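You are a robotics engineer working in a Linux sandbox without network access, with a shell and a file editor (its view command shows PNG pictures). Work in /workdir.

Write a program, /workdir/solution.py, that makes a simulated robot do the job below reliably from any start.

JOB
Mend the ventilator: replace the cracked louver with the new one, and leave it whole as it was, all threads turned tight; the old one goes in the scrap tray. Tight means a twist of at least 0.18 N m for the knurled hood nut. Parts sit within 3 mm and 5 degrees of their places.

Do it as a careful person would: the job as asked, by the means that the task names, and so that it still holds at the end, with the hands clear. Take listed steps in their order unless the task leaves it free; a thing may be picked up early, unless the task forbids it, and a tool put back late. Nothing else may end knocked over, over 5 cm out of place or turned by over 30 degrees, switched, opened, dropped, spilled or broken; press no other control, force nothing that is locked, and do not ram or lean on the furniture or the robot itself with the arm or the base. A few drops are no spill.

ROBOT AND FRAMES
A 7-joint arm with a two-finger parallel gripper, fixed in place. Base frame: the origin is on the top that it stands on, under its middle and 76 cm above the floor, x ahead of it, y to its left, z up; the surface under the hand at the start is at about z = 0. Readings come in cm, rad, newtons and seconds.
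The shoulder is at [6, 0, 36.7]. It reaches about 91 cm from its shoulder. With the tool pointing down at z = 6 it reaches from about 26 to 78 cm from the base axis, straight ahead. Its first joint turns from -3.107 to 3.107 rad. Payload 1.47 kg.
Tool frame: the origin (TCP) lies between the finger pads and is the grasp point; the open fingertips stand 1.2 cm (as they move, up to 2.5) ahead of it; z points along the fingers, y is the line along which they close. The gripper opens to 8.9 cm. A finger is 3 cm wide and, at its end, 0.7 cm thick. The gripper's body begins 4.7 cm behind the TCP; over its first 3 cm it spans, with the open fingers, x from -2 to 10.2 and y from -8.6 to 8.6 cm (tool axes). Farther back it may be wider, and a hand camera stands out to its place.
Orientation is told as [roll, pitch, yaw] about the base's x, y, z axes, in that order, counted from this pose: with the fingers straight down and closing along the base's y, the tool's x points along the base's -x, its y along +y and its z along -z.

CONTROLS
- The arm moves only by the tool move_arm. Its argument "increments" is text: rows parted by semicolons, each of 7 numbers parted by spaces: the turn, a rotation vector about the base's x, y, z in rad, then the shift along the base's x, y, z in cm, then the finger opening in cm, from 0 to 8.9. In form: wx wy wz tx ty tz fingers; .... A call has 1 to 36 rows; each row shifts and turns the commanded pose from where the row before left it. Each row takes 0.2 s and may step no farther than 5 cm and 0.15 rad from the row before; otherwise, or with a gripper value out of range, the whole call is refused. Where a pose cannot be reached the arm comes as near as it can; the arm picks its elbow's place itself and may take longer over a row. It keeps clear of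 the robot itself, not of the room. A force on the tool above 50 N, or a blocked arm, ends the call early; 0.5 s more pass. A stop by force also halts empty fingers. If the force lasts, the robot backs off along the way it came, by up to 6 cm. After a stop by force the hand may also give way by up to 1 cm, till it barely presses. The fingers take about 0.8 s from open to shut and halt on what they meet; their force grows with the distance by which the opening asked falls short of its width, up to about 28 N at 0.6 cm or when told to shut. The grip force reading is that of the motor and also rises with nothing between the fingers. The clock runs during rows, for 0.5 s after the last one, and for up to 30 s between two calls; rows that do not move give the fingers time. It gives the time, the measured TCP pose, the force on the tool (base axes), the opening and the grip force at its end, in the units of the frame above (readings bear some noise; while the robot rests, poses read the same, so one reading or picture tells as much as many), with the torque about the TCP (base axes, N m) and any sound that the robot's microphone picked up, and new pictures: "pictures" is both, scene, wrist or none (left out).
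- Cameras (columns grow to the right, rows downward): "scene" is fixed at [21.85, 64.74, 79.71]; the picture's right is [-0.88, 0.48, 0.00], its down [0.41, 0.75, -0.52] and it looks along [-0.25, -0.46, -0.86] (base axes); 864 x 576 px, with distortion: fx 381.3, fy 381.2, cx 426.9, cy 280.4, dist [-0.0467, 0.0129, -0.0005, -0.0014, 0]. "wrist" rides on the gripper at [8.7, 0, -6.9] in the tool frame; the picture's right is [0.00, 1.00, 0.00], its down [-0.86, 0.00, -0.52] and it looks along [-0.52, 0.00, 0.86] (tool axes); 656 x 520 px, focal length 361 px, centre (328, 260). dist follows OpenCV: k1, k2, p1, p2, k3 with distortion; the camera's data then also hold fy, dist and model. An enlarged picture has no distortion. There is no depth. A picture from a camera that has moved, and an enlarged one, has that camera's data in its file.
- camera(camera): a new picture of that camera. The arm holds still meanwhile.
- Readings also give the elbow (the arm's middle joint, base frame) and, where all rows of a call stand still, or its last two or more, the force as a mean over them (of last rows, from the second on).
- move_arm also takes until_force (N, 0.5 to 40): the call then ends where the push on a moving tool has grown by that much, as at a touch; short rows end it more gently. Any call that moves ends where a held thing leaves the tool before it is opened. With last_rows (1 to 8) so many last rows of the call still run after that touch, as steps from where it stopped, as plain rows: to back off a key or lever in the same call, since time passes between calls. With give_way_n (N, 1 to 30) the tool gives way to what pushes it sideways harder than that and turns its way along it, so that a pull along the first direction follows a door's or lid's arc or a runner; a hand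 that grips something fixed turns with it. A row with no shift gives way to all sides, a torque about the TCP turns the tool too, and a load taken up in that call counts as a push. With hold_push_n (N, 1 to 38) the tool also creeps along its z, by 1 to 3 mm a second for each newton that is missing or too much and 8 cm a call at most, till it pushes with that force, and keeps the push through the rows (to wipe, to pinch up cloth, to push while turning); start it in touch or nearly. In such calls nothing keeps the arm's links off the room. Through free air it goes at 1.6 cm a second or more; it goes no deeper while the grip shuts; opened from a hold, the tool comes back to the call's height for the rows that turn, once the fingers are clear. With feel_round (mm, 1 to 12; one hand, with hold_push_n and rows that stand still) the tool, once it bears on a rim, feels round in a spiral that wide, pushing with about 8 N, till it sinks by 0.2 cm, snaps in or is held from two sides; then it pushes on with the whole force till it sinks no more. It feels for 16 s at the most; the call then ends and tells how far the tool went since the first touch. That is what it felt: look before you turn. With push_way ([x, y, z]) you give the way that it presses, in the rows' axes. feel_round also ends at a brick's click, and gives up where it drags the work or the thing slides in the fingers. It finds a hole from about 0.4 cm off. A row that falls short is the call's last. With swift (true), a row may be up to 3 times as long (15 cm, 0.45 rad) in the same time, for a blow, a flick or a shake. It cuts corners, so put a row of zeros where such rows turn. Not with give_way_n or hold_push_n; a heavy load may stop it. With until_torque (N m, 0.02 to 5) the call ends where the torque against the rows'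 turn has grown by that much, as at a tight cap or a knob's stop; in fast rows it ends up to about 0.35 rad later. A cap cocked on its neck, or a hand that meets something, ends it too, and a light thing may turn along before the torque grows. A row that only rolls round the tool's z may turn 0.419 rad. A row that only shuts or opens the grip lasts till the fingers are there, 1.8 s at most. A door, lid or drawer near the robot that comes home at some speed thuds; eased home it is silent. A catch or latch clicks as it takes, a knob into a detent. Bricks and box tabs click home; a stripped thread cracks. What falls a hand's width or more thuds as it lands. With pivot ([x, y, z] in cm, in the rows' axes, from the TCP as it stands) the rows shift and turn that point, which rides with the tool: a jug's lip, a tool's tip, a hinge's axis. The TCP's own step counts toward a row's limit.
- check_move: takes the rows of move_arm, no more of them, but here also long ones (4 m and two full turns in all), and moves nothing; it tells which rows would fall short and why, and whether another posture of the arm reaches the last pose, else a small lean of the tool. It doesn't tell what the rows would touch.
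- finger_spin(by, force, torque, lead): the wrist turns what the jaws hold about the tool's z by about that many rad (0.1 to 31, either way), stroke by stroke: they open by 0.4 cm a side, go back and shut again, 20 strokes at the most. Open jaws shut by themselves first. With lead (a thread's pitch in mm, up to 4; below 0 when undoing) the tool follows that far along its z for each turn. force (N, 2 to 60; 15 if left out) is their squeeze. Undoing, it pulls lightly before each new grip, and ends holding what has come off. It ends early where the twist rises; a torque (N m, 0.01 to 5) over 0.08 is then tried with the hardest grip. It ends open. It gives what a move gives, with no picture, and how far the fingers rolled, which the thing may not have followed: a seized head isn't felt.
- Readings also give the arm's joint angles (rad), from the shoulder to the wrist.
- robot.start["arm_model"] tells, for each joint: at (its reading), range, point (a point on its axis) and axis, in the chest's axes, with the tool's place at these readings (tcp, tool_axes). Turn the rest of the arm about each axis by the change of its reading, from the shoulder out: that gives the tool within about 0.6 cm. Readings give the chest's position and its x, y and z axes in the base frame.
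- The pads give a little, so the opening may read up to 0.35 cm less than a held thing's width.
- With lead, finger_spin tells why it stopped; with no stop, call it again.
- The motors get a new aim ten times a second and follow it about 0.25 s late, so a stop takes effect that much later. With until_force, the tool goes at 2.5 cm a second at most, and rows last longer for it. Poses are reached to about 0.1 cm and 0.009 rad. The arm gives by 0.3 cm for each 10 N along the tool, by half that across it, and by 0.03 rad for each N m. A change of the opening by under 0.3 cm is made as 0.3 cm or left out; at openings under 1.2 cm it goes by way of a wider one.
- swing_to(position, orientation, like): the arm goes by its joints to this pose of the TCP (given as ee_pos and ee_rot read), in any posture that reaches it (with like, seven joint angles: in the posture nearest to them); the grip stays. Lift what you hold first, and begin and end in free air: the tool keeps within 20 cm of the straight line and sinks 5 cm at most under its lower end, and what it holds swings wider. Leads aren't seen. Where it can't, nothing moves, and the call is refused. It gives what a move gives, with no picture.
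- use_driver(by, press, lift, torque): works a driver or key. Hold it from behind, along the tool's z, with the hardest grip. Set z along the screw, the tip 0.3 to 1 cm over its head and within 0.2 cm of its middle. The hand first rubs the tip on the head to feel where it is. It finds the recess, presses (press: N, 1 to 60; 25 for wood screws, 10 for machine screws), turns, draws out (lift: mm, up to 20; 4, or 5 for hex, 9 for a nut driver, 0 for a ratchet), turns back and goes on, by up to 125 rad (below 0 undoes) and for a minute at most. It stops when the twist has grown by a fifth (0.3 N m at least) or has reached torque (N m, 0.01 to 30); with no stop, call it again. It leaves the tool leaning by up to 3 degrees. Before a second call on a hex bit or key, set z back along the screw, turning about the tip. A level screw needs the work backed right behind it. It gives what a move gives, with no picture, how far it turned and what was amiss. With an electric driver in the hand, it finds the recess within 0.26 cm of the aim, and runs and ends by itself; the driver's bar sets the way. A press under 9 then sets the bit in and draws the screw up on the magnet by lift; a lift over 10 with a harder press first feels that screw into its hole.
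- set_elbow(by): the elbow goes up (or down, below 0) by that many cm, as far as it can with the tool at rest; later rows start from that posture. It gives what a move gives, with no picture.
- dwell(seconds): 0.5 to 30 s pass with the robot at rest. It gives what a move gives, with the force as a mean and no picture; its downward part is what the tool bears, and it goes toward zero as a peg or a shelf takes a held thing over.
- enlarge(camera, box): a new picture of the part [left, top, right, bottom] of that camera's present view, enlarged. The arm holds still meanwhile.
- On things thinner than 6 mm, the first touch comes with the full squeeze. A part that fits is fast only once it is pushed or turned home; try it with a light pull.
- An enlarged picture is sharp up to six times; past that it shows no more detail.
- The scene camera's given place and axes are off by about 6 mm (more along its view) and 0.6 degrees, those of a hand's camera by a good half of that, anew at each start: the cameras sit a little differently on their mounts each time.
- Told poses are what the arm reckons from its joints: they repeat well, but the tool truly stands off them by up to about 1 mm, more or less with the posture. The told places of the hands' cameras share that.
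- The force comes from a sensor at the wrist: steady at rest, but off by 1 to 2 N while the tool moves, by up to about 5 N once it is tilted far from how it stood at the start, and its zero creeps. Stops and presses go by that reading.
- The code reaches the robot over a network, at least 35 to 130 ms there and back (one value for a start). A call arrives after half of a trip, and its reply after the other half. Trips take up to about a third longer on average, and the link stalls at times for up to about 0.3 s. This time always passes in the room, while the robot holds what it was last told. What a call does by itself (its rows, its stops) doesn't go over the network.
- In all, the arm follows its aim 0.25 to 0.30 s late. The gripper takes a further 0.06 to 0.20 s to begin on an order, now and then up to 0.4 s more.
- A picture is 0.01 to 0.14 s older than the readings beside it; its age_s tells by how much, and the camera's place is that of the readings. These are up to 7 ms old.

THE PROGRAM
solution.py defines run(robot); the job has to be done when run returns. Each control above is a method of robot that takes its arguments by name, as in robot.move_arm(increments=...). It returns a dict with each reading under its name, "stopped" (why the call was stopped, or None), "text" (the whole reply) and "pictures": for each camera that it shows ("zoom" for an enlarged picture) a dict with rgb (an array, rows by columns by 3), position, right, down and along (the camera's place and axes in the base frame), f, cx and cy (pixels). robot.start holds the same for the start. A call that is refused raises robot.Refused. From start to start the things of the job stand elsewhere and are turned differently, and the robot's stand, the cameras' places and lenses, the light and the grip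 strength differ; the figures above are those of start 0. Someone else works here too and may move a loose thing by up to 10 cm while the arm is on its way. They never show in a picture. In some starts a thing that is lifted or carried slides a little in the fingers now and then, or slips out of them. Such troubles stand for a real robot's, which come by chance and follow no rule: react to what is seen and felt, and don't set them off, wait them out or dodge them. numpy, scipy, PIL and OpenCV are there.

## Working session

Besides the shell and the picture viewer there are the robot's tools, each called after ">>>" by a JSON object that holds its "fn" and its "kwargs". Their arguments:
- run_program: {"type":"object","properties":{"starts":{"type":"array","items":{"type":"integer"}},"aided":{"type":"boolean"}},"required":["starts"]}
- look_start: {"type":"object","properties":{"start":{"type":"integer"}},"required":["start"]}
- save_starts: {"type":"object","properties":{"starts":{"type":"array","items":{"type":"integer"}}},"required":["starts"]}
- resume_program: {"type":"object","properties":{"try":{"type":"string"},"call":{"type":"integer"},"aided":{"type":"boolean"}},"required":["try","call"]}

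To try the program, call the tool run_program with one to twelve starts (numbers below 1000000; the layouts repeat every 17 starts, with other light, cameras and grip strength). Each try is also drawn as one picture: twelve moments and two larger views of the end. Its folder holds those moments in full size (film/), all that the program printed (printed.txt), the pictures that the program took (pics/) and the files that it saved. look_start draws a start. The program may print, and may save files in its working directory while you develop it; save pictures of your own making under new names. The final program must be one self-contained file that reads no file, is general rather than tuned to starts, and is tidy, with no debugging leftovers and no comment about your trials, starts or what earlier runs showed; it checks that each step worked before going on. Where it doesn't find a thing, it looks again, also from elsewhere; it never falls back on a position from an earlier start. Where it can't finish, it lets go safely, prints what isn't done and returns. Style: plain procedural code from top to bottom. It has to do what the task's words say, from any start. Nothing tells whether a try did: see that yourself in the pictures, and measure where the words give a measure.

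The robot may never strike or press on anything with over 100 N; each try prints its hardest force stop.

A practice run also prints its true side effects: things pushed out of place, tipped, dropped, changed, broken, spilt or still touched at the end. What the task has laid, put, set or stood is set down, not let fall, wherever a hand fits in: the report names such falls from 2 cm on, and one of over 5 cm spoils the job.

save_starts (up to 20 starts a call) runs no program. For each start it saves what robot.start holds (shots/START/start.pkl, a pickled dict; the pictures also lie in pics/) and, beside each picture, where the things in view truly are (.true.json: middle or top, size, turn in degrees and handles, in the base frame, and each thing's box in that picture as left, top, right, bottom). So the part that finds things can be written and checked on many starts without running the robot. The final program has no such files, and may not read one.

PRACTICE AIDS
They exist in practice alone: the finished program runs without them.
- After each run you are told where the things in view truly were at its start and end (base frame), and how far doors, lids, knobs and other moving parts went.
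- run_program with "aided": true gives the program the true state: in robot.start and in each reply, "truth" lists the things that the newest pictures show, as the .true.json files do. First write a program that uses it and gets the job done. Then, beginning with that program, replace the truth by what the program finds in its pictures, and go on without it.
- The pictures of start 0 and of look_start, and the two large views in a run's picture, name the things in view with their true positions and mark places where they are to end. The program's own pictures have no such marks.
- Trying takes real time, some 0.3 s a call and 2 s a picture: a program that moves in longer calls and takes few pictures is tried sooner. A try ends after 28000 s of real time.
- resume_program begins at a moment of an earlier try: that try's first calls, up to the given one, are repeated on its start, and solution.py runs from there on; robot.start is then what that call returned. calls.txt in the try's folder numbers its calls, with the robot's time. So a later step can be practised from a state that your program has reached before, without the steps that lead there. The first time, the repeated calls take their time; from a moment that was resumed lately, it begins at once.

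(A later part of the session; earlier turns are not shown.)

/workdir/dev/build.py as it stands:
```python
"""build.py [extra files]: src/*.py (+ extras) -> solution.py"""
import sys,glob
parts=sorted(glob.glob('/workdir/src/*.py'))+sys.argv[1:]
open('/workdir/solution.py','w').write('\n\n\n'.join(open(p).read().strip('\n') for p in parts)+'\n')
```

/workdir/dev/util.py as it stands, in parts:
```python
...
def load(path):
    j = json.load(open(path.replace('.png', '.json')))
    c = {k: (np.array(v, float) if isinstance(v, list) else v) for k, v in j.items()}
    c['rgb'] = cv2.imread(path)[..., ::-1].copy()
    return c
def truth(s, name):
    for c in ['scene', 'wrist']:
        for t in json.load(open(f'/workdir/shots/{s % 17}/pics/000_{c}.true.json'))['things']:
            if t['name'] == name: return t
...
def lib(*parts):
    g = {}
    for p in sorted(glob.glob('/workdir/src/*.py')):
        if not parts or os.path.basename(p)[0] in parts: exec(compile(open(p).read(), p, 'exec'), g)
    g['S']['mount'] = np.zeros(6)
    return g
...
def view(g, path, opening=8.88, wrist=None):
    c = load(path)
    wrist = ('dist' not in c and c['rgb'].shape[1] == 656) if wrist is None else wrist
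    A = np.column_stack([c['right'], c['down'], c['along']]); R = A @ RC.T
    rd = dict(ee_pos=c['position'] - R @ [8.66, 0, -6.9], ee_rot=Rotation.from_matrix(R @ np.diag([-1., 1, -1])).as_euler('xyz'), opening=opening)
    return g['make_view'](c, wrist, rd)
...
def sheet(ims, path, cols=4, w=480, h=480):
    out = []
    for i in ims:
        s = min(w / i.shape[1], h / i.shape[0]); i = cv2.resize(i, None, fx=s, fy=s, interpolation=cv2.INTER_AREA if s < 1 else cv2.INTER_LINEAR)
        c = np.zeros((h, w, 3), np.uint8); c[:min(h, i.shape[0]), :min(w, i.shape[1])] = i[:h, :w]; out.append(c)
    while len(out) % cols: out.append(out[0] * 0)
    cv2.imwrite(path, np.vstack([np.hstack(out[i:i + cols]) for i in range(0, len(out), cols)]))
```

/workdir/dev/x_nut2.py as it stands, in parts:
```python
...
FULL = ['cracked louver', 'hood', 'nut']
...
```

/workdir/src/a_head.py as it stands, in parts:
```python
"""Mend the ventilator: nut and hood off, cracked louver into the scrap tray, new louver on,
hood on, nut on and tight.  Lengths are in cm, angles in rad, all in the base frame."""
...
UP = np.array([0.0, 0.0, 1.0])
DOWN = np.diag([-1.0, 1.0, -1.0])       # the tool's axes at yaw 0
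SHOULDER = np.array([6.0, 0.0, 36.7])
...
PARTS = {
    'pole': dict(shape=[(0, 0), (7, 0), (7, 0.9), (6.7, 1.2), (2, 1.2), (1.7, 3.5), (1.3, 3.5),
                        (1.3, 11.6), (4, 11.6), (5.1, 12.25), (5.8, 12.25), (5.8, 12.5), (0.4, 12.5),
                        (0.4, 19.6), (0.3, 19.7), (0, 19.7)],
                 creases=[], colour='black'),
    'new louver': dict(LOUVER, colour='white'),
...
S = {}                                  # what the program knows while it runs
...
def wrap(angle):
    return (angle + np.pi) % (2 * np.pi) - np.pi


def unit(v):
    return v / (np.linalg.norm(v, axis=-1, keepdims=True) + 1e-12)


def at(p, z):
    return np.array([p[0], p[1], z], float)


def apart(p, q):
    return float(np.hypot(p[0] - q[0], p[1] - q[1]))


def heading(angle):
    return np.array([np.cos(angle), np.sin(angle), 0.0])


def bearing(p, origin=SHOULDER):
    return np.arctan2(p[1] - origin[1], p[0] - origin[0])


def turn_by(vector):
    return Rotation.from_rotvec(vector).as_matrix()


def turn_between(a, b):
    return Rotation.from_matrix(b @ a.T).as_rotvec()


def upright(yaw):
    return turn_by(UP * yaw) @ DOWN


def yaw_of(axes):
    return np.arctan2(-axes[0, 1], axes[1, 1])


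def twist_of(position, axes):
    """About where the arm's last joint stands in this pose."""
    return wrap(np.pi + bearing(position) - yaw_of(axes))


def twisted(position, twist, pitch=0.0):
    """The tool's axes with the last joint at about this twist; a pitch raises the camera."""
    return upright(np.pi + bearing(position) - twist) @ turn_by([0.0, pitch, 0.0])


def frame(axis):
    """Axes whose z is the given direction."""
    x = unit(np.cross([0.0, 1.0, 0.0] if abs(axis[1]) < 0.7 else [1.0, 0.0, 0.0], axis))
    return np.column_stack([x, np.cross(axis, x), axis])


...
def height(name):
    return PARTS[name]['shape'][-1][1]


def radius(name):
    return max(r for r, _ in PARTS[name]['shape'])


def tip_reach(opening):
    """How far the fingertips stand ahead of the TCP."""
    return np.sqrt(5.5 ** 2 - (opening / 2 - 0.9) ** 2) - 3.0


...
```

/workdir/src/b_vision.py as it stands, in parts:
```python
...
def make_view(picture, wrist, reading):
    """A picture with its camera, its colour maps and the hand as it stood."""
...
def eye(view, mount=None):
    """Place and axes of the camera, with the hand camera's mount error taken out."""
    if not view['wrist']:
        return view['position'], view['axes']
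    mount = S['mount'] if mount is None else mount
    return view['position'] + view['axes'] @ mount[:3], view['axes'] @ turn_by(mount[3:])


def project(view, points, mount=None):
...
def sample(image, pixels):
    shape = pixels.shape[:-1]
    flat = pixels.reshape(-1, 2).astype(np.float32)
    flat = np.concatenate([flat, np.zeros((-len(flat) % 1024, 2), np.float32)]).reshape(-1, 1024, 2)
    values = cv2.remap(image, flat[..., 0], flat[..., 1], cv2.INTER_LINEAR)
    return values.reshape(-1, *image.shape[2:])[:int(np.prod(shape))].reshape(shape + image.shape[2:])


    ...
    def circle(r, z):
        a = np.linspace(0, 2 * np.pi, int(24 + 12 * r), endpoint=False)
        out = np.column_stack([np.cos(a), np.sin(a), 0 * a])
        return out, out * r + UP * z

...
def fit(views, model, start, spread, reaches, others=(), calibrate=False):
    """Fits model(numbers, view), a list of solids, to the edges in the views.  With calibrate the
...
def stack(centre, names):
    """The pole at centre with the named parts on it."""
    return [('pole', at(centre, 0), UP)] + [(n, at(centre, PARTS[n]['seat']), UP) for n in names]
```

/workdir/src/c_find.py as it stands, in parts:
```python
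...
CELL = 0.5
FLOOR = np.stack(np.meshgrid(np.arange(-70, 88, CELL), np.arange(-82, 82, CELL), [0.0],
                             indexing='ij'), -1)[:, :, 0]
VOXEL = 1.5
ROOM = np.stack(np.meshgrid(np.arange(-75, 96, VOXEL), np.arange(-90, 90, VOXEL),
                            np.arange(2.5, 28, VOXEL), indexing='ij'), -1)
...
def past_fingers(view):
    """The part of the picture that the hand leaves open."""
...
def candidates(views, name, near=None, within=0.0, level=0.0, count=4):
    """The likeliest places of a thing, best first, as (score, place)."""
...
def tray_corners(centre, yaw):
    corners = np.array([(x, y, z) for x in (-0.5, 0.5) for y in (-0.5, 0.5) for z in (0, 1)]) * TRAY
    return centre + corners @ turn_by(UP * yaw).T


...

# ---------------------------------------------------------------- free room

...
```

>>> {"fn": "resume_program", "kwargs": {"try": "011_start16", "call": 114, "aided": true}}

```text
start 16: the program ran to its end; ended at 309 s after 69 calls; force stops 0; side effects: none; picture: runs/013_start16/film.png
truly, at the start (base frame, cm): cover pole middle [51.1, 29.5, 9.9], turned -118.0 degrees; louver middle [35.3, 24.2, 1.7], turned -139.0 degrees; rain hood middle [51.1, 29.5, 16.9], turned -118.0 degrees; knurled hood nut middle [51.1, 29.5, 19.7], turned -118.0 degrees; cracked louver middle [51.1, 29.5, 14.2], turned -118.0 degrees; scrap tray top [58.3, 45.6, 0.4], turned -135.0 degrees; cover pole leaflet middle [31.8, -9.3, 13.3], turned -147.0 degrees; grey canvas swatch middle [68.0, -0.6, 1.5], turned 135.0 degrees
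truly, at the end (base frame, cm): cover pole middle [51.1, 29.4, 9.9], turned -131.0 degrees; louver middle [35.3, 24.2, 1.7], turned -139.0 degrees; rain hood middle [51.1, 29.4, 16.9], turned -131.0 degrees; knurled hood nut middle [51.1, 29.4, 19.7], turned 56.0 degrees; cracked louver middle [51.1, 29.4, 14.2], turned -131.0 degrees; scrap tray top [58.3, 45.6, 0.4], turned -135.0 degrees; scrap tray middle [58.3, 45.6, 1.4], turned -135.0 degrees; blue canvas swatch middle [74.0, 5.4, 1.5], turned 135.0 degrees; teal canvas swatch middle [80.0, 11.4, 1.5], turned 135.0 degrees; swatch rest middle [77.1, 8.5, 0.7], turned 135.0 degrees; grey canvas swatch middle [68.0, -0.6, 1.5], turned 135.0 degrees
119.0 0
   truth knurled hood nut [51.1, 29.5, 19.7] 91.0 0
 t 283 [51.1, 29.44, 20.98] [-0.002, -0.002] F [-0.8, -0.3, 0.6] T 0.17 op 3.32 J7 -1.25  
 t 284 [51.1, 29.44, 20.98] [-0.002, 0.0] F [1.1, 1.1, -0.3] T 0.23 op 3.32 J7 -1.19  
 t 285 [51.1, 29.43, 20.98] [-0.002, 0.0] F [-0.7, 0.1, 0.2] T 0.29 op 3.32 J7 -1.14  
 t 286 [51.09, 29.44, 20.98] [-0.002, 0.0] F [0.1, 0.1, -0.2] T 0.36 op 3.28 J7 -1.08  
   truth cover pole [51.1, 29.5, 9.9] -119.0 0
   truth knurled hood nut [51.1, 29.5, 19.7] 81.0 0
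 t 287 [51.09, 29.46, 20.98] [0.0, 0.0] F [-0.2, -0.2, 0.2] T 0.39 op 3.28 J7 -1.03  
 t 288 [51.09, 29.47, 20.98] [0.0, 0.0] F [-1.5, 0.3, 0.4] T 0.46 op 3.28 J7 -0.97  
 t 289 [51.09, 29.44, 20.98] [-0.002, 0.002] F [-0.9, 0.1, -0.1] T 0.46 op 3.28 J7 -0.92  
 t 290 [51.09, 29.46, 20.98] [0.0, 0.002] F [0.1, 0.2, -0.2] T 0.59 op 3.28 J7 -0.86  
   truth cover pole [51.1, 29.5, 9.9] -119.0 0
   truth knurled hood nut [51.1, 29.5, 19.7] 72.0 0
 t 292 [51.09, 29.47, 20.98] [0.0, 0.002] F [0.2, 0.2, -0.5] T 0.66 op 3.28 J7 -0.81  
 t 292 [51.13, 29.44, 20.97] [0.002, 0.0] F [0.9, 0.2, -0.5] T 0.35 op 3.32 J7 -0.74  
 t 294 [51.15, 29.41, 20.95] [0.002, -0.002] F [-0.1, -0.2, -0.1] T 0.56 op 3.32 J7 -0.68  
 t 294 [51.15, 29.42, 20.95] [0.0, -0.002] F [0.3, 0.4, -0.5] T 0.48 op 3.36 J7 -0.63  
   truth cover pole [51.1, 29.4, 9.9] -123.0 0
   truth knurled hood nut [51.1, 29.4, 19.7] 64.0 0
 t 296 [51.16, 29.44, 20.94] [0.002, -0.002] F [0.7, 0.1, -0.4] T 0.4 op 3.36 J7 -0.57  
 t 297 [51.16, 29.43, 20.94] [0.0, -0.002] F [-0.2, 0.2, -0.4] T 0.36 op 3.36 J7 -0.50  
 t 298 [51.16, 29.43, 20.93] [0.0, -0.002] F [0.5, 0.3, -0.3] T 0.26 op 3.36 J7 -0.45  
 t 299 [51.17, 29.44, 20.93] [0.0, -0.002] F [0.8, 0.3, -0.5] T 0.22 op 3.36 J7 -0.39  
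   truth cover pole [51.1, 29.4, 9.9] -123.0 0
   truth knurled hood nut [51.1, 29.4, 19.7] 64.0 0
 t 300 [51.17, 29.44, 20.93] [0.0, -0.004] F [0.2, 0.5, -0.4] T 0.21 op 3.32 J7 -0.33  
 t 301 [51.17, 29.44, 20.93] [0.0, -0.004] F [0.1, 0.1, -0.2] T 0.39 op 3.28 J7 -0.28  
 t 302 [51.18, 29.45, 20.93] [0.0, -0.004] F [0.5, 0.2, -0.3] T 0.55 op 3.28 J7 -0.23  
 t 303 [51.16, 29.44, 20.92] [0.002, -0.004] F [-0.1, -0.3, -0.2] T 0.53 op 3.32 J7 -0.17  
   truth cover pole [51.1, 29.4, 9.9] -125.0 0
   truth knurled hood nut [51.1, 29.4, 19.7] 62.0 0
 t 304 [51.12, 29.42, 20.92] [0.002, -0.002] F [1.0, 1.1, -0.5] T 0.25 op 3.32 J7 -0.11  
 t 306 [51.11, 29.39, 20.92] [0.002, 0.0] F [-0.8, -0.1, -0.4] T 0.26 op 3.32 J7 -0.05
```

```bash
cd /workdir; head -28 runs/013_start16/printed.txt
```

```text
over 186 [51.11, 29.45, 22.88] [0.0, 0.002] F [0.0, 0.0, -0.6] T 0.01 op 3.32 J7 -2.20  
touch 188 [51.05, 29.43, 22.06] [0.0, 0.002] F [-0.1, 0.1, 0.0] T 0.02 op 3.32 J7 -2.20 stopped in row 7: the force on 
turned 192 [51.11, 29.42, 21.99] [0.002, -0.005] F [-4.3, -0.4, 0.5] T 0.03 op 3.32 J7 2.19  
   centre [51.145 29.364 19.069] 0.81
shut 200 [51.22, 29.42, 21.79] [0.001, -0.007] F [0.0, 0.2, -0.2] T 0.01 op 3.36 J7 -2.19  
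turned 203 [51.1, 29.58, 21.72] [0.002, -0.011] F [-2.0, 2.3, 1.8] T 0.03 op 3.36 J7 2.18  
shut 210 [51.11, 29.43, 21.66] [0.002, -0.01] F [-0.3, -0.6, 0.1] T 0.01 op 3.4 J7 -2.19  
turned 213 [51.06, 29.51, 21.58] [0.004, -0.009] F [-2.4, -0.2, 2.1] T 0.02 op 3.4 J7 2.18  
shut 220 [51.17, 29.41, 21.5] [0.003, -0.011] F [-0.1, -0.4, -0.4] T -0.02 op 3.36 J7 -2.19  
turned 224 [51.09, 29.55, 21.44] [0.003, -0.007] F [-0.7, 2.3, -0.3] T 0.04 op 3.36 J7 2.18  
   centre [51.124 29.38  18.825] 0.77
shut 232 [51.17, 29.44, 21.4] [0.002, -0.005] F [-0.1, 0.1, -0.2] T 0.02 op 3.28 J7 -2.19  
turned 235 [51.1, 29.57, 21.28] [0.003, -0.005] F [-1.8, 2.7, -0.4] T 0.04 op 3.28 J7 2.18  
shut 242 [51.14, 29.43, 21.25] [0.002, -0.007] F [-0.1, -0.6, 0.1] T 0.04 op 3.32 J7 -2.19  
turned 245 [51.11, 29.55, 21.17] [0.002, -0.007] F [-0.4, 2.6, -0.4] T 0.03 op 3.32 J7 2.18  
shut 252 [51.17, 29.43, 21.16] [0.002, -0.009] F [-0.1, 0.4, -0.3] T 0.0 op 3.36 J7 -2.18  
turned 255 [51.09, 29.55, 21.05] [0.002, -0.009] F [-2.1, 2.6, -0.4] T 0.03 op 3.36 J7 2.18  
   centre [51.127 29.409 18.552] 0.72
shut 263 [51.13, 29.46, 21.07] [0.002, -0.009] F [0.0, 0.1, -0.2] T 0.01 op 3.36 J7 -2.17  
turned 273 [51.09, 29.54, 20.96] [-0.002, -0.011] F [0.6, 3.5, -0.2] T 0.04 op 3.36 J7 2.18  
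shut 280 [51.14, 29.46, 21.02] [0.003, -0.009] F [0.1, 0.9, 0.1] T -0.01 op 3.32 J7 -2.18  
turned 282 [51.11, 29.42, 20.98] [0.003, -0.009] F [-0.1, 0.1, -0.3] T -0.13 op 3.32 J7 -1.28 stopped in row 10: the torque  
   truth cover pole [51.1, 29.5, 9.9] -119.0 0
   truth knurled hood nut [51.1, 29.5, 19.7] 91.0 0
 t 283 [51.1, 29.44, 20.98] [-0.002, -0.002] F [-0.8, -0.3, 0.6] T 0.17 op 3.32 J7 -1.25  
 t 284 [51.1, 29.44, 20.98] [-0.002, 0.0] F [1.1, 1.1, -0.3] T 0.23 op 3.32 J7 -1.19  
 t 285 [51.1, 29.43, 20.98] [-0.002, 0.0] F [-0.7, 0.1, 0.2] T 0.29 op 3.32 J7 -1.14  
 t 286 [51.09, 29.44, 20.98] [-0.002, 0.0] F [0.1, 0.1, -0.2] T 0.36 op 3.28 J7 -1.08  
```

```bash
cd /workdir; python3 - <<'E'
s=open('src/c_find.py').read()
i=s.index('# ---------------------------------------------------------------- free room')
open('src/c_find.py','w').write(s[:i].rstrip()+'\n')
E
cat > src/d_room.py <<'E'
# ---------------------------------------------------------------- free room

def carve(view):
    """Marks as free all the room through which this picture shows the bare table."""
    table = cv2.morphologyEx((view['colours']['table'] > 0.5).astype(np.uint8), cv2.MORPH_OPEN,
                             np.ones((5, 5), np.uint8))
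    labels, count = ndimage.label(table * past_fingers(view))
    if not count:
        return
    areas = np.bincount(labels.ravel())
    areas[0] = 0
    table = cv2.erode((areas > 0.15 * areas.max())[labels].astype(np.float32), np.ones((5, 5), np.uint8))
    position, axes = eye(view)
    S['free'] |= (sample(table, project(view, ROOM)) > 0.9) & ((ROOM - position) @ axes[:, 2] > 5)
    steep = np.linalg.norm((FLOOR - position)[..., :2], axis=-1) < 1.5 * position[2]
    S['bare'] |= (sample(table, project(view, FLOOR)) > 0.9) & steep & ((FLOOR - position) @ axes[:, 2] > 5)
    S['clutter'] = None


def account_for(place, size):
    """Takes the room round a thing of the job out of the clutter, since its shape is known."""
    S['free'][np.linalg.norm((ROOM[:, :, 0] - place)[..., :2], axis=-1) < size] = True
    S['clutter'] = None


def look_up(grid, values, points):
    """The values of a grid at the points."""
    first, last = grid.reshape(-1, 3)[[0, -1], :values.ndim]
    index = (points[..., :values.ndim] - first) / (last - first) * (np.array(values.shape) - 1)
    return ndimage.map_coordinates(values, np.moveaxis(index, -1, 0), order=1, mode='nearest')


def from_clutter(points):
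    """Distance from what may stand on the table beside the things of the job."""
    if S['clutter'] is None:
        layer = look_up(FLOOR, ndimage.minimum_filter(S['bare'], 3).astype(float), ROOM[:, :, 0]) < 0.5
        taken = np.zeros(S['free'].shape, bool)
        for k in range(taken.shape[2]):
            layer = taken[:, :, k] = (ndimage.binary_dilation(layer) if k % 2 else layer) & ~S['free'][:, :, k]
        S['clutter'] = ndimage.distance_transform_edt(~taken) * VOXEL - VOXEL / 2
    above = np.maximum(points[..., 2] - ROOM[0, 0, -1, 2], 0)
    return np.hypot(np.maximum(look_up(ROOM, S['clutter'], points), 0), above)


def surface(solid):
    """Points all over a solid."""
    shape = np.array(PARTS[solid[0]]['shape'], float)
    rings = np.concatenate([np.linspace(a, b, int(2 + np.linalg.norm(b - a) / 0.8))
                            for a, b in zip(shape, shape[1:])])
    points = [r * heading(a) + z * UP for r, z in rings for a in np.linspace(0, 2 * np.pi, int(4 + 8 * r))]
    return solid[1] + np.array(points) @ frame(solid[2]).T


def scenery(skip=None):
    """The solids of the job as last seen, but for the named part."""
    solids = stack(S['pole'], S['on']) + list(S['loose'].values())
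    return [s for s in solids if s[0] != skip]


def obstacles(solids):
    """The solids and the tray's rim as a tree of points."""
    points = [surface(s) for s in solids] + [np.full((1, 3), 1e3)]
    if S['tray']:
        rim = tray_corners(*S['tray'])[[1, 3, 7, 5, 1]]
        points += [np.linspace(a, b, 20) - UP * z for a, b in zip(rim, rim[1:]) for z in (0, 1)]
    return cKDTree(np.concatenate(points))


def wrist_point(position, axes):
    """Where the forearm ends."""
    back = position - 24.7 * axes[:, 2]
    return back + 7.6 * unit(SHOULDER - back - axes[:, 2] * ((SHOULDER - back) @ axes[:, 2]))


def stretch(position, axes):
    """By how much a pose lies beyond the arm's reach."""
    return np.linalg.norm(wrist_point(position, axes) - SHOULDER) - 64.0


def hand_balls(position, axes, opening):
    """Centres and radii of balls that fill the fingers, the hand, its camera and the forearm."""
    tip, half = tip_reach(opening), opening / 2
    balls = [(0, 0, -7.5, 2.8), (0, 0, -12.5, 5.5), (0, 0, -17.5, 5), (0, 0, -23, 5),
             (4.5, 0, -7.5, 2.4), (8.2, 0, -7.4, 2.4)]
    for side in (-1, 1):
        balls += [(x, side * (half + 0.35), tip - 0.45, 0.5) for x in (-1.1, 0, 1.1)]
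        balls += [(x, side * (half + 0.6), tip - 2.2, 0.8) for x in (-0.8, 0.8)]
        balls += [(0, side * (half + 1.3), tip - 4.8, 1.7), (0, side * (half + 2), -6, 2.2)]
    balls = np.array(balls)
    wrist = wrist_point(position, axes)
    span = np.linalg.norm(SHOULDER - wrist)
    along = unit(SHOULDER - wrist)
    bend = np.arccos(np.clip((35.1 ** 2 + span ** 2 - 29.8 ** 2) / (2 * 35.1 * span), -1, 1))
    forearm = along * np.cos(bend) + unit(UP - along * along[2]) * np.sin(bend)
    arm = wrist + np.arange(0, 35, 5)[:, None] * forearm
    return np.vstack([position + balls[:, :3] @ axes.T, arm]), np.append(balls[:, 3], [6.0] * len(arm))


def gaps(poses, opening, tree):
    """The least room that the hand has in these poses: to the things of the job, and to the clutter."""
    centres, radii = map(np.concatenate, zip(*[hand_balls(*pose, opening) for pose in poses]))
    return (tree.query(centres)[0] - radii).min(), (from_clutter(centres) - radii).min()


def way_in(position, axes):
    """Poses that the hand passes on its way down to a pose."""
    back = position - 5 * axes[:, 2]
    return [(position - d * axes[:, 2], axes) for d in (0, 2.5)] + [(back + UP * z, axes) for z in (0, 4, 8, 13)]


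def roomiest(options, opening, solids):
    """Of the options (penalty, position, axes), those that the hand fits into, best first."""
    tree = obstacles(solids)
    rated = []
    for penalty, position, axes in options:
        twist = twist_of(position, axes)
        if abs(twist) < 2.45 and stretch(position, axes) < 0:
            known, unknown = gaps(way_in(position, axes), opening, tree)
            merit = 2 * min(known, 2) + min(unknown, 2) + 0.3 * min(unknown, 6) - penalty
            if known > 0.15:
                rated.append((merit - 0.1 * abs(twist - twist_of(*S['aim'])) - 0.15 * abs(twist), position, axes))
    return sorted(rated, key=lambda option: -option[0])


def parking_places(name):
    """Bare places near the pole for a part to wait at, as (penalty, place), best first."""
    places = FLOOR[::4, ::4].reshape(-1, 3)
    bare = (ndimage.distance_transform_edt(S['bare']) * CELL)[::4, ::4].ravel() - radius(name)
    reach = np.linalg.norm((places - SHOULDER)[:, :2], axis=1)
    from_pole = np.linalg.norm(places - S['pole'], axis=1)
    from_others = obstacles(scenery(name)).query(places)[0] - radius(name)
    penalty = 0.5 * np.maximum(7 - bare, 0) + 3 * np.maximum(2 - bare, 0) + np.maximum(8 - from_others, 0) \
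        + 0.15 * np.abs(from_pole - 19) + 0.3 * np.maximum(np.abs(reach - 47) - 12, 0) \
        + 0.3 * np.maximum(13 - from_clutter(places + UP * 12), 0)
    found = []
    while len(found) < 8:
        found.append((penalty.min(), places[penalty.argmin()]))
        penalty[np.linalg.norm(places - found[-1][1], axis=1) < 5] = np.inf
    return found
E
cat > src/e_move.py <<'E'
# ---------------------------------------------------------------- moving

class Trouble(Exception):
    """A step did not work; it may be tried again."""


class Hopeless(Exception):
    """The job cannot be finished."""


def note(reading):
    """Keeps a reading.  S['aim'] tracks the commanded pose, which a stop sets to the measured one."""
    S['reading'] = reading
    S['tcp'] = np.array(reading['ee_pos'], float)
    S['tool'] = Rotation.from_euler('xyz', reading['ee_rot']).as_matrix() @ DOWN
    if reading.get('stopped') or 'aim' not in S:
        S['aim'] = S['tcp'], S['tool']


def trim():
    """In free air, takes up a part of the difference between the tracked and the measured pose."""
    position, axes = S['aim']
    S['aim'] = position + 0.4 * (S['tcp'] - position), turn_by(0.4 * turn_between(axes, S['tool'])) @ axes


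def holding(name):
    return abs(S['reading']['opening'] - PARTS[name]['width']) < 0.5


def follow(poses, opening=None, **options):
    """Moves through the poses (position, axes), one to a row; False if it was stopped."""
    S['opening'] = S['opening'] if opening is None else opening
    for first in range(0, len(poses), 36):
        rows = []
        for position, axes in poses[first:first + 36]:
            row = [*turn_between(S['aim'][1], axes), *(position - S['aim'][0]), S['opening']]
            rows.append(' '.join('%.5f' % x for x in row))
            S['aim'] = position, axes
        note(S['robot'].move_arm(increments=';'.join(rows), **options))
        stopped = S['reading']['stopped'] or ''
        if S['held'] and (not holding(S['held']) or 'left the tool' in stopped):
            raise Trouble('the %s left the fingers' % S['held'])
        if stopped:
            return False
    return True


def path(start, end, step=3.0):
    """Poses from start to end, round the shoulder, with the last joint kept within its range."""
    (p, a), (q, b) = start, end
    swing = wrap(bearing(q) - bearing(p))
    spin = swing - (twist_of(q, b) - twist_of(p, a))
    slant = upright(yaw_of(a)).T @ a
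    tip = turn_between(slant, upright(yaw_of(b)).T @ b)
    near, far = apart(p, SHOULDER), apart(q, SHOULDER)
    length = np.linalg.norm([swing * max(near, far), far - near, q[2] - p[2]])
    count = int(np.ceil(max(length / step, np.hypot(spin, np.linalg.norm(tip)) / 0.13, 1)))
    return [(at(SHOULDER + (near + t * (far - near)) * heading(bearing(p) + t * swing), p[2] + t * (q[2] - p[2])),
             upright(yaw_of(a) + t * spin) @ turn_by(t * tip) @ slant) for t in np.arange(1, count + 1) / count]


def move(position, axes=None, step=3.0, **options):
    return follow(path(S['aim'], (position, S['aim'][1] if axes is None else axes), step), **options)


def rest(rows=1, **options):
    return follow([S['aim']] * rows, **options)


def within_reach(position, axes):
    while stretch(position, axes) > 0.1 and apart(position, SHOULDER) > 40:
        position = position - 0.2 * heading(bearing(position))
    return position, axes


def travel(position, axes, opening=None):
    """Goes up as far as needed, across and down to a pose in free air."""
    start = S['aim']
    tree = obstacles(scenery())
    for level in (0, 14, 27, 35):
        level = max(level, start[0][2], position[2])
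        rise, drop = (at(start[0], level), start[1]), (at(position, level), axes)
        across = path(rise, drop, 2.0)
        room = min(gaps(across, S['opening'], tree))
        if S['held']:
            middles = np.array([p + a @ S['in hand'][0] for p, a in across]) + UP * height(S['held']) / 2
            room = min(room, min(tree.query(middles)[0].min(), from_clutter(middles).min())
                       - height(S['held']) / 2)
        if room > 2.5 or (apart(start[0], position) < 1.5 and len(across) < 3):
            break
    poses = path(start, rise) + path(rise, drop) + path(drop, (position, axes))
    if not follow([within_reach(*pose) for pose in poses], opening):
        raise Trouble('the arm was stopped on its way: %s' % S['reading']['stopped'])


def look():
    """A picture of the hand camera, taken in free air."""
    rest(pictures='wrist')
    trim()
    return make_view(S['reading']['pictures']['wrist'], True, S['reading'])


def look_from_scene():
    return make_view(S['robot'].camera(camera='scene')['pictures']['scene'], False, S['reading'])


def raise_elbow():
    """Turns the last joint away from its stop and brings the elbow over the arm."""
    joint = S['reading']['joint angles'][6]
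    position, axes = S['aim']
    follow([(position, turn_by(UP * np.sign(joint) * a) @ axes) for a in np.arange(0, abs(joint) - 1.0, 0.13)])
    note(S['robot'].set_elbow(by=30))
E
cat > dev/x_survey.py <<'E'
def run(robot):
    import pickle
    S.update(robot=robot, mount=np.zeros(6), opening=8.9, held=None)
    note(robot.start); np.set_printoptions(suppress=True)
    views = [make_view(robot.start['pictures'][k], k == 'wrist', robot.start) for k in ('scene', 'wrist')]
    c = candidates(views, 'ventilator')[0][1]
    raise_elbow()
    print('elbow', S['reading']['elbow'], S['reading']['joint angles'])
    sg = np.sign(S['reading']['joint angles'][6])
    rs = []
    for k, t in enumerate(sg * np.array([2.3, 0.77, -0.77, -2.3])):
        a = twisted(c, t); p = at(c, 46) + a[:, 1] * 6 * (-1) ** k
        move(p, twisted(p, t)); look(); rs.append(S['reading'])
        print(S['reading']['elbow'], S['reading']['joint angles'][6], S['reading']['stopped'])
    for t in (-sg * 1.57, sg * 1.57):
        move(at(c, 30), twisted(c, t)); look(); rs.append(S['reading'])
    pickle.dump(rs, open('survey.pkl', 'wb'))
    if S['reading']['clock'] < 30 and c[0] > 50:
        print(robot.check_move(increments='0 0 0 40 0 0 8;0 0 0 -40 0 0 8'))
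        print(robot.check_move(increments='0 0 0 1 0 0 8'))
E
python3 dev/build.py dev/x_survey.py
```

```text
(no output)
```

>>> {"fn": "run_program", "kwargs": {"starts": [0,1,3,4,7,9,11,12]}}

```text
start 0: the program ran to its end; ended at 30 s after 16 calls; force stops 0; side effects: none; picture: runs/014_start0/film.png
truly, at the start (base frame, cm): cover pole middle [54.7, 26.6, 9.9], turned -140.0 degrees; louver middle [36.0, 36.2, 1.7], turned -143.0 degrees; rain hood middle [54.7, 26.6, 16.9], turned -140.0 degrees; knurled hood nut middle [54.7, 26.6, 19.7], turned -140.0 degrees; scrap tray top [58.3, 45.6, 0.4], turned -135.0 degrees
truly, at the end (base frame, cm): cover pole middle [54.7, 26.6, 9.9], turned -140.0 degrees; louver middle [36.0, 36.2, 1.7], turned -143.0 degrees; rain hood middle [54.7, 26.6, 16.9], turned -140.0 degrees; knurled hood nut middle [54.7, 26.6, 19.7], turned -140.0 degrees; scrap tray top [58.3, 45.6, 0.4], turned -135.0 degrees; scrap tray middle [58.3, 45.6, 1.4], turned -135.0 degrees; blue canvas swatch middle [74.0, 5.4, 1.5], turned 135.0 degrees; teal canvas swatch middle [80.0, 11.5, 1.5], turned 135.0 degrees; swatch rest middle [77.1, 8.5, 0.7], turned 135.0 degrees; grey canvas swatch middle [68.0, -0.6, 1.5], turned 135.0 degrees; yellow canvas swatch middle [86.1, 17.5, 1.5], turned 135.0 degrees
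elbow [4.71, 0.52, 66.44] [0.607, -0.199, 0.22, 1.915, 0.044, 1.422, -1.028]
[21.31, 9.0, 60.6] -2.26 None
[12.72, 4.59, 65.3] -0.766 None
[13.31, 3.59, 65.3] 0.766 None
[21.4, 9.41, 60.4] 2.243 None
{'stopped': None, 'text': 'would fall short: row 1, 2 (row 1: the arm is stretched; short by 22.7 cm and 0.0 rad; another posture of the arm reaches the last pose)', 'would fall short': 'row 1, 2 (row 1: the arm is stretched; short by 22.7 cm and 0.0 rad; another posture of the arm reaches the last pose)', 'pictures': {}}
{'stopped': None, 'text': 'every row is in reach', 'every row is in reach': '', 'pictures': {}}

start 1: the program ran to its end; ended at 27 s after 14 calls; force stops 0; side effects: none; picture: runs/014_start1/film.png
truly, at the start (base frame, cm): cover pole middle [33.8, -35.3, 9.9], turned 15.0 degrees; louver middle [57.0, -50.6, 1.7], turned 139.0 degrees; rain hood middle [33.8, -35.3, 16.9], turned 15.0 degrees; knurled hood nut middle [33.8, -35.3, 19.7], turned 15.0 degrees; scrap tray top [16.5, -41.0, 0.4], turned 0.0 degrees; scrap tray middle [16.5, -41.0, 1.4], turned 0.0 degrees
truly, at the end (base frame, cm): cover pole middle [33.8, -35.3, 9.9], turned 15.0 degrees; louver middle [57.0, -50.6, 1.7], turned 139.0 degrees; rain hood middle [33.8, -35.3, 16.9], turned 15.0 degrees; knurled hood nut middle [33.8, -35.3, 19.7], turned 15.0 degrees; scrap tray top [16.5, -41.0, 0.4], turned 0.0 degrees; scrap tray middle [16.5, -41.0, 1.4], turned 0.0 degrees; blue canvas swatch middle [33.8, -1.5, 1.5], turned -90.0 degrees
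elbow [4.4, 3.2, 66.31] [-1.159, -0.298, -0.04, 2.192, -0.012, 1.248, 1.04]
[6.11, 2.8, 66.3] 2.241 None
[10.3, -5.08, 65.69] 0.777 None
[9.51, -5.7, 65.7] -0.763 None
[5.51, 2.3, 66.42] -2.327 None

start 3: the program ran to its end; ended at 29 s after 14 calls; force stops 0; side effects: none; picture: runs/014_start3/film.png
truly, at the start (base frame, cm): cover pole middle [45.0, 25.2, 9.9], turned -126.0 degrees; louver middle [25.8, 17.6, 1.7], turned -16.0 degrees; rain hood middle [45.0, 25.2, 16.9], turned -126.0 degrees; knurled hood nut middle [45.0, 25.2, 19.7], turned -126.0 degrees; cracked louver middle [45.0, 25.2, 14.2], turned -126.0 degrees; scrap tray top [61.9, 35.0, 0.4], turned -135.0 degrees
truly, at the end (base frame, cm): cover pole middle [45.0, 25.2, 9.9], turned -126.0 degrees; louver middle [25.8, 17.6, 1.7], turned -16.0 degrees; rain hood middle [45.0, 25.2, 16.9], turned -126.0 degrees; knurled hood nut middle [45.0, 25.2, 19.7], turned -126.0 degrees; cracked louver middle [45.0, 25.2, 14.2], turned -126.0 degrees; scrap tray top [61.9, 35.0, 0.4], turned -135.0 degrees; scrap tray middle [61.9, 35.0, 1.4], turned -135.0 degrees
elbow [-2.29, -4.5, 64.91] [0.559, -0.497, 0.11, 2.15, 0.052, 1.491, -1.194]
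[13.19, 5.4, 65.1] -2.293 None
[5.89, 0.4, 66.49] -0.78 None
[5.91, 0.5, 66.5] 0.752 None
[14.11, 3.99, 65.09] 2.309 None

start 4: the program ran to its end; ended at 30 s after 16 calls; force stops 0; side effects: none; picture: runs/014_start4/film.png
truly, at the start (base frame, cm): cover pole middle [56.0, 9.5, 9.9], turned -114.0 degrees; louver middle [45.3, 19.0, 1.7], turned 111.0 degrees; rain hood middle [56.0, 9.5, 16.9], turned -114.0 degrees; knurled hood nut middle [56.0, 9.5, 19.7], turned -114.0 degrees; cracked louver middle [56.0, 9.5, 14.2], turned -114.0 degrees; scrap tray top [58.3, 31.5, 0.4], turned -135.0 degrees; cover pole leaflet middle [28.5, -22.0, 13.3], turned -142.0 degrees
truly, at the end (base frame, cm): cover pole middle [56.0, 9.5, 9.9], turned -114.0 degrees; louver middle [45.3, 19.0, 1.7], turned 111.0 degrees; rain hood middle [56.0, 9.5, 16.9], turned -114.0 degrees; knurled hood nut middle [56.0, 9.5, 19.7], turned -114.0 degrees; cracked louver middle [56.0, 9.5, 14.2], turned -114.0 degrees; scrap tray top [58.3, 31.5, 0.4], turned -135.0 degrees; scrap tray middle [58.3, 31.5, 1.4], turned -135.0 degrees; blue canvas swatch middle [74.0, -8.7, 1.5], turned 135.0 degrees; teal canvas swatch middle [80.0, -2.7, 1.5], turned 135.0 degrees; swatch rest middle [77.1, -5.7, 0.7], turned 135.0 degrees; grey canvas swatch middle [68.0, -14.7, 1.5], turned 135.0 degrees; yellow canvas swatch middle [86.1, 3.3, 1.5], turned 135.0 degrees
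elbow [-2.7, -6.59, 64.4] [0.483, -0.538, -0.349, 2.279, -0.18, 1.379, -1.625]
[19.0, 6.1, 62.79] -2.372 None
[10.59, 1.3, 66.09] -0.768 None
[10.8, 0.41, 66.09] 0.775 None
[19.71, 5.89, 62.5] 2.168 None
{'stopped': None, 'text': 'would fall short: row 1, 2 (row 1: the arm is stretched; short by 20.9 cm and 0.0 rad; another posture of the arm reaches the last pose)', 'would fall short': 'row 1, 2 (row 1: the arm is stretched; short by 20.9 cm and 0.0 rad; another posture of the arm reaches the last pose)', 'pictures': {}}
{'stopped': None, 'text': 'every row is in reach', 'every row is in reach': '', 'pictures': {}}

start 7: the program ran to its end; ended at 29 s after 16 calls; force stops 0; side effects: none; picture: runs/014_start7/film.png
truly, at the start (base frame, cm): cover pole middle [54.5, -7.8, 9.9], turned 164.0 degrees; louver middle [59.2, -29.3, 1.7], turned -30.0 degrees; rain hood middle [54.5, -7.8, 16.9], turned 164.0 degrees; knurled hood nut middle [54.5, -7.8, 19.7], turned 164.0 degrees; scrap tray top [73.5, -19.0, 0.4], turned 180.0 degrees
truly, at the end (base frame, cm): cover pole middle [54.5, -7.8, 9.9], turned 164.0 degrees; louver middle [59.2, -29.3, 1.7], turned -30.0 degrees; rain hood middle [54.5, -7.8, 16.9], turned 164.0 degrees; knurled hood nut middle [54.5, -7.8, 19.7], turned 164.0 degrees; scrap tray top [73.5, -19.0, 0.4], turned 180.0 degrees; scrap tray middle [73.5, -19.0, 1.4], turned 180.0 degrees
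elbow [0.28, -4.89, 65.51] [0.567, -0.426, -0.215, 2.072, -0.089, 1.492, -1.464]
[18.38, 1.6, 63.7] -2.379 None
[9.1, -1.22, 66.31] -0.74 None
[8.81, -1.8, 66.3] 0.798 None
[18.91, 0.41, 63.51] 2.189 None
{'stopped': None, 'text': 'would fall short: row 1, 2 (row 1: the arm is stretched; short by 19.5 cm and 0.0 rad; another posture of the arm reaches the last pose)', 'would fall short': 'row 1, 2 (row 1: the arm is stretched; short by 19.5 cm and 0.0 rad; another posture of the arm reaches the last pose)', 'pictures': {}}
{'stopped': None, 'text': 'every row is in reach', 'every row is in reach': '', 'pictures': {}}

start 9: the program ran to its end; ended at 30 s after 14 calls; force stops 0; side effects: none; picture: runs/014_start9/film.png
truly, at the start (base frame, cm): cover pole middle [45.7, 23.2, 9.9], turned -110.0 degrees; louver middle [23.8, 35.0, 1.7], turned -109.0 degrees; rain hood middle [45.7, 23.2, 16.9], turned -110.0 degrees; knurled hood nut middle [45.7, 23.2, 19.7], turned -110.0 degrees; scrap tray top [54.8, 42.1, 0.4], turned -135.0 degrees
truly, at the end (base frame, cm): cover pole middle [45.7, 23.2, 9.9], turned -110.0 degrees; louver middle [23.8, 35.0, 1.7], turned -109.0 degrees; rain hood middle [45.7, 23.2, 16.9], turned -110.0 degrees; knurled hood nut middle [45.7, 23.2, 19.7], turned -110.0 degrees; scrap tray top [54.8, 42.1, 0.4], turned -135.0 degrees; scrap tray middle [54.8, 42.1, 1.4], turned -135.0 degrees; blue canvas swatch middle [70.5, 1.9, 1.5], turned 135.0 degrees; grey canvas swatch middle [64.5, -4.1, 1.5], turned 135.0 degrees
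elbow [6.9, 1.52, 66.42] [0.459, -0.126, 0.178, 1.904, 0.023, 1.363, -1.075]
[12.41, 4.3, 65.5] -2.286 None
[4.29, 0.41, 66.41] -0.812 None
[4.41, 1.0, 66.41] 0.719 None
[13.2, 2.9, 65.39] 2.321 None

start 11: the program ran to its end; ended at 29 s after 16 calls; force stops 0; side effects: none; picture: runs/014_start11/film.png
truly, at the start (base frame, cm): cover pole middle [53.2, 16.3, 9.9], turned -120.0 degrees; louver middle [27.0, 21.9, 1.7], turned -7.0 degrees; rain hood middle [53.2, 16.3, 16.9], turned -120.0 degrees; knurled hood nut middle [53.2, 16.3, 19.7], turned -120.0 degrees; cracked louver middle [53.2, 16.3, 14.2], turned -120.0 degrees; scrap tray top [61.9, 35.0, 0.4], turned -135.0 degrees; cover pole leaflet middle [33.5, -21.3, 13.3], turned -121.0 degrees; grey canvas swatch middle [71.6, -11.2, 1.5], turned 135.0 degrees
truly, at the end (base frame, cm): cover pole middle [53.2, 16.3, 9.9], turned -120.0 degrees; louver middle [27.0, 21.9, 1.7], turned -7.0 degrees; rain hood middle [53.2, 16.3, 16.9], turned -120.0 degrees; knurled hood nut middle [53.2, 16.3, 19.7], turned -120.0 degrees; cracked louver middle [53.2, 16.3, 14.2], turned -120.0 degrees; scrap tray top [61.9, 35.0, 0.4], turned -135.0 degrees; scrap tray middle [61.9, 35.0, 1.4], turned -135.0 degrees; blue canvas swatch middle [77.6, -5.2, 1.5], turned 135.0 degrees; teal canvas swatch middle [83.6, 0.8, 1.5], turned 135.0 degrees; swatch rest middle [80.6, -2.1, 0.7], turned 135.0 degrees; grey canvas swatch middle [71.6, -11.2, 1.5], turned 135.0 degrees; yellow canvas swatch middle [89.6, 6.8, 1.5], turned 135.0 degrees
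elbow [4.8, 1.99, 66.4] [-0.548, -0.243, 0.211, 2.182, 0.054, 1.199, 1.091]
[13.99, 1.8, 65.31] 2.351 None
[25.0, 2.78, 59.49] 0.972 None
[26.09, -1.72, 58.62] -0.499 None
[19.51, -9.2, 61.6] -1.897 None
{'stopped': None, 'text': 'would fall short: row 1, 2 (row 1: the arm is stretched; short by 23.9 cm and 0.0 rad; another posture of the arm reaches the last pose)', 'would fall short': 'row 1, 2 (row 1: the arm is stretched; short by 23.9 cm and 0.0 rad; another posture of the arm reaches the last pose)', 'pictures': {}}
{'stopped': None, 'text': 'every row is in reach', 'every row is in reach': '', 'pictures': {}}

start 12: the program ran to its end; ended at 29 s after 14 calls; force stops 0; side effects: none; picture: runs/014_start12/film.png
truly, at the start (base frame, cm): cover pole middle [49.3, 21.9, 9.9], turned -120.0 degrees; louver middle [28.1, 21.6, 1.7], turned -66.0 degrees; rain hood middle [49.3, 21.9, 16.9], turned -120.0 degrees; knurled hood nut middle [49.3, 21.9, 19.7], turned -120.0 degrees; cracked louver middle [49.3, 21.9, 14.2], turned -120.0 degrees; scrap tray top [54.8, 42.1, 0.4], turned -135.0 degrees; scrap tray middle [54.8, 42.1, 1.4], turned -135.0 degrees
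truly, at the end (base frame, cm): cover pole middle [49.3, 21.9, 9.9], turned -120.0 degrees; louver middle [28.1, 21.6, 1.7], turned -66.0 degrees; rain hood middle [49.3, 21.9, 16.9], turned -120.0 degrees; knurled hood nut middle [49.3, 21.9, 19.7], turned -120.0 degrees; cracked louver middle [49.3, 21.9, 14.2], turned -120.0 degrees; scrap tray top [54.8, 42.1, 0.4], turned -135.0 degrees; scrap tray middle [54.8, 42.1, 1.4], turned -135.0 degrees; blue canvas swatch middle [70.5, 1.9, 1.5], turned 135.0 degrees; grey canvas swatch middle [64.5, -4.1, 1.5], turned 135.0 degrees; teal canvas swatch middle [76.5, 7.9, 1.5], turned 135.0 degrees; swatch rest middle [73.5, 4.9, 0.7], turned 135.0 degrees; yellow canvas swatch middle [82.5, 13.9, 1.5], turned 135.0 degrees
elbow [9.4, 3.4, 66.09] [0.635, -0.014, 0.141, 1.939, 0.0, 1.216, -1.066]
[15.48, 5.29, 64.41] -2.292 None
[7.61, 1.2, 66.4] -0.775 None
[7.81, 0.9, 66.4] 0.764 None
[16.3, 3.91, 64.32] 2.304 None
```

```bash
cd /workdir; cat > dev/t_room.py <<'E'
import sys,pickle,time; sys.path.insert(0,'/workdir/dev')
from util import *
np.set_printoptions(suppress=True,precision=2)
ims=[]
for s in [0,1,3,4,7,9,11,12]:
    g=lib(); S=g['S']; globals().update({k:v for k,v in g.items() if not k.startswith('__') and k not in('S',)})
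    rs=pickle.load(open(f'/workdir/runs/014_start{s}/survey.pkl','rb'))
    st=pickle.load(open(f'/workdir/shots/{s}/start.pkl','rb'))
    vs=[make_view(r['pictures']['wrist'],True,r) for r in rs]
    c=at(truth(s,'cover pole')['centre'],0); FULL=['cracked louver','hood','nut']
    t0=time.time()
    x,q=fit(vs,lambda n,v:stack(n,FULL),[*c[:2],0,0,0,0,0,0],[2,2,.3,.3,.3,.006,.006,.006],[10,6,3,2,2],calibrate=True)
    S.update(free=np.zeros(ROOM.shape[:3],bool),bare=np.zeros(FLOOR.shape[:2],bool),clutter=None,pole=at(x,0),on=FULL,loose={},tray=None)
    for v in vs+[make_view(st['pictures'][k],k=='wrist',st) for k in('scene','wrist')]: carve(v)
    L=at(truth(s,'louver')['centre'],0); T=truth(s,'scrap tray'); Tc=at(T.get('top',T.get('centre')),0)
    S['loose']['new louver']=('new louver',L,UP); S['tray']=(Tc,np.radians(T['yaw']))
    account_for(S['pole'],10); account_for(L,6); account_for(Tc,10.5)
    t1=time.time(); P=parking_places('nut'); t2=time.time()
    print(s,x[2:].round(3),round(q,2),'t',round(t1-t0,1),round(t2-t1,1),[(round(p,1),*pl[:2]) for p,pl in P[:3]])
    print('   louver',[(round(a,2),round(apart(b,L),1)) for a,b in candidates(vs[:4],'new louver')],'tray',[(round(a,2),round(apart(b,Tc),1)) for a,b in candidates(vs[:4],'tray')])
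    H=(S['clutter']<0).sum(2)*1.5
    im=cv2.applyColorMap((H*9).astype(np.uint8),cv2.COLORMAP_VIRIDIS); im=cv2.resize(im,None,fx=6,fy=6,interpolation=cv2.INTER_NEAREST)
    px=lambda p:(int((p[1]+90)/1.5*6+3),int((p[0]+75)/1.5*6+3))
    cv2.circle(im,px(S['pole']),28,(255,255,255),1); cv2.circle(im,px(L),11,(255,255,255),1); cv2.circle(im,px(Tc),28,(0,0,255),1); cv2.circle(im,px([6,0]),5,(0,0,255),-1)
    for k,(p,pl) in enumerate(P[:4]): cv2.putText(im,str(k),px(pl),0,.5,(0,255,0),1)
    import glob
    for f in glob.glob(f'/workdir/shots/{s}/pics/*.true.json'):
        for t in json.load(open(f))['things']:
            if 'leaflet' in t['name']:
                u=heading(np.radians(t['yaw'])); w=np.cross(UP,u)
                cv2.polylines(im,[np.array([px(np.array(t['centre'])+a*u*t['size'][0]/2+b*w*t['size'][1]/2) for a,b in((1,1),(1,-1),(-1,-1),(-1,1))])],True,(255,0,255),1)
    a,b=px(S['pole']); im=cv2.copyMakeBorder(im,200,200,200,200,0)[b:b+400,a:a+400]
    ims.append(im[::-1,::-1].copy())
sheet(ims,'/tmp/m.png',4,400,400)
E
python3 dev/t_room.py
```

```text
0 [-0.16  0.18 -0.04 -0.   -0.   -0.  ] 0.95 t 0.9 0.0 [(np.float64(0.2), np.float64(36.0), np.float64(24.0)), (np.float64(1.1), np.float64(40.0), np.float64(48.0)), (np.float64(1.2), np.float64(30.0), np.float64(24.0))]
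   louver [(1.07, 0.2), (0.73, 47.5), (0.66, 56.8), (0.63, 21.6)] tray [(0.95, 0.8), (0.7, 3.2), (0.63, 3.7), (0.61, 3.7)]
1 [ 0.28  0.01  0.09  0.   -0.   -0.01] 0.9 t 0.8 0.0 [(np.float64(0.0), np.float64(30.0), np.float64(-54.0)), (np.float64(0.6), np.float64(24.0), np.float64(-56.0)), (np.float64(0.6), np.float64(36.0), np.float64(-52.0))]
   louver [(0.95, 0.5), (0.86, 35.0), (0.79, 22.1), (0.64, 125.5)] tray [(0.95, 1.0), (0.71, 3.0), (0.65, 3.6), (0.59, 3.6)]
3 [-0.47  0.16 -0.94 -0.   -0.   -0.  ] 0.84 t 0.9 0.0 [(np.float64(0.0), np.float64(42.0), np.float64(44.0)), (np.float64(0.0), np.float64(36.0), np.float64(42.0)), (np.float64(0.0), np.float64(62.0), np.float64(16.0))]
   louver [(1.07, 0.2), (0.65, 46.2), (0.6, 37.0), (0.6, 19.9)] tray [(0.96, 0.8), (0.75, 3.3), (0.67, 3.4), (0.65, 4.0)]
4 [-0.33 -0.03 -0.03  0.   -0.    0.  ] 0.91 t 0.8 0.1 [(np.float64(1.1), np.float64(34.0), np.float64(24.0)), (np.float64(1.2), np.float64(36.0), np.float64(10.0)), (np.float64(1.2), np.float64(40.0), np.float64(30.0))]
   louver [(1.08, 0.2), (0.71, 50.5), (0.63, 34.1), (0.62, 15.0)] tray [(0.95, 1.2), (0.78, 3.4), (0.72, 2.8), (0.64, 4.7)]
7 [ 0.14  0.24  0.57 -0.   -0.   -0.  ] 0.91 t 0.9 0.1 [(np.float64(0.1), np.float64(42.0), np.float64(6.0)), (np.float64(0.3), np.float64(64.0), np.float64(8.0)), (np.float64(0.5), np.float64(48.0), np.float64(8.0))]
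   louver [(1.05, 0.4), (0.76, 26.9), (0.75, 39.0), (0.7, 49.7)] tray [(0.95, 0.7), (0.72, 3.5), (0.59, 3.5), (0.58, 4.3)]
9 [ 0.27  0.08 -0.58  0.    0.   -0.  ] 0.95 t 0.9 0.0 [(np.float64(0.1), np.float64(36.0), np.float64(40.0)), (np.float64(0.8), np.float64(38.0), np.float64(46.0)), (np.float64(1.1), np.float64(32.0), np.float64(44.0))]
   louver [(1.07, 0.2), (0.77, 56.8), (0.61, 59.7), (0.6, 35.3)] tray [(0.95, 0.2), (0.62, 3.9), (0.6, 4.2), (0.58, 3.8)]
11 [ 0.24 -0.17  0.19  0.01  0.   -0.  ] 0.94 t 0.9 0.0 [(np.float64(0.0), np.float64(40.0), np.float64(30.0)), (np.float64(0.1), np.float64(44.0), np.float64(34.0)), (np.float64(0.8), np.float64(36.0), np.float64(34.0))]
   louver [(1.04, 0.1), (0.68, 58.7), (0.65, 51.1), (0.6, 58.5)] tray [(0.95, 0.4), (0.68, 3.7), (0.64, 4.0), (0.55, 3.7)]
12 [-0.15  0.03  0.24  0.01 -0.   -0.  ] 0.92 t 0.9 0.0 [(np.float64(0.1), np.float64(36.0), np.float64(36.0)), (np.float64(0.6), np.float64(30.0), np.float64(34.0)), (np.float64(0.8), np.float64(36.0), np.float64(42.0))]
   louver [(1.08, 0.4), (0.7, 48.4), (0.67, 47.2), (0.62, 20.4)] tray [(0.95, 1.5), (0.82, 2.5), (0.68, 3.3), (0.61, 3.7)]
```

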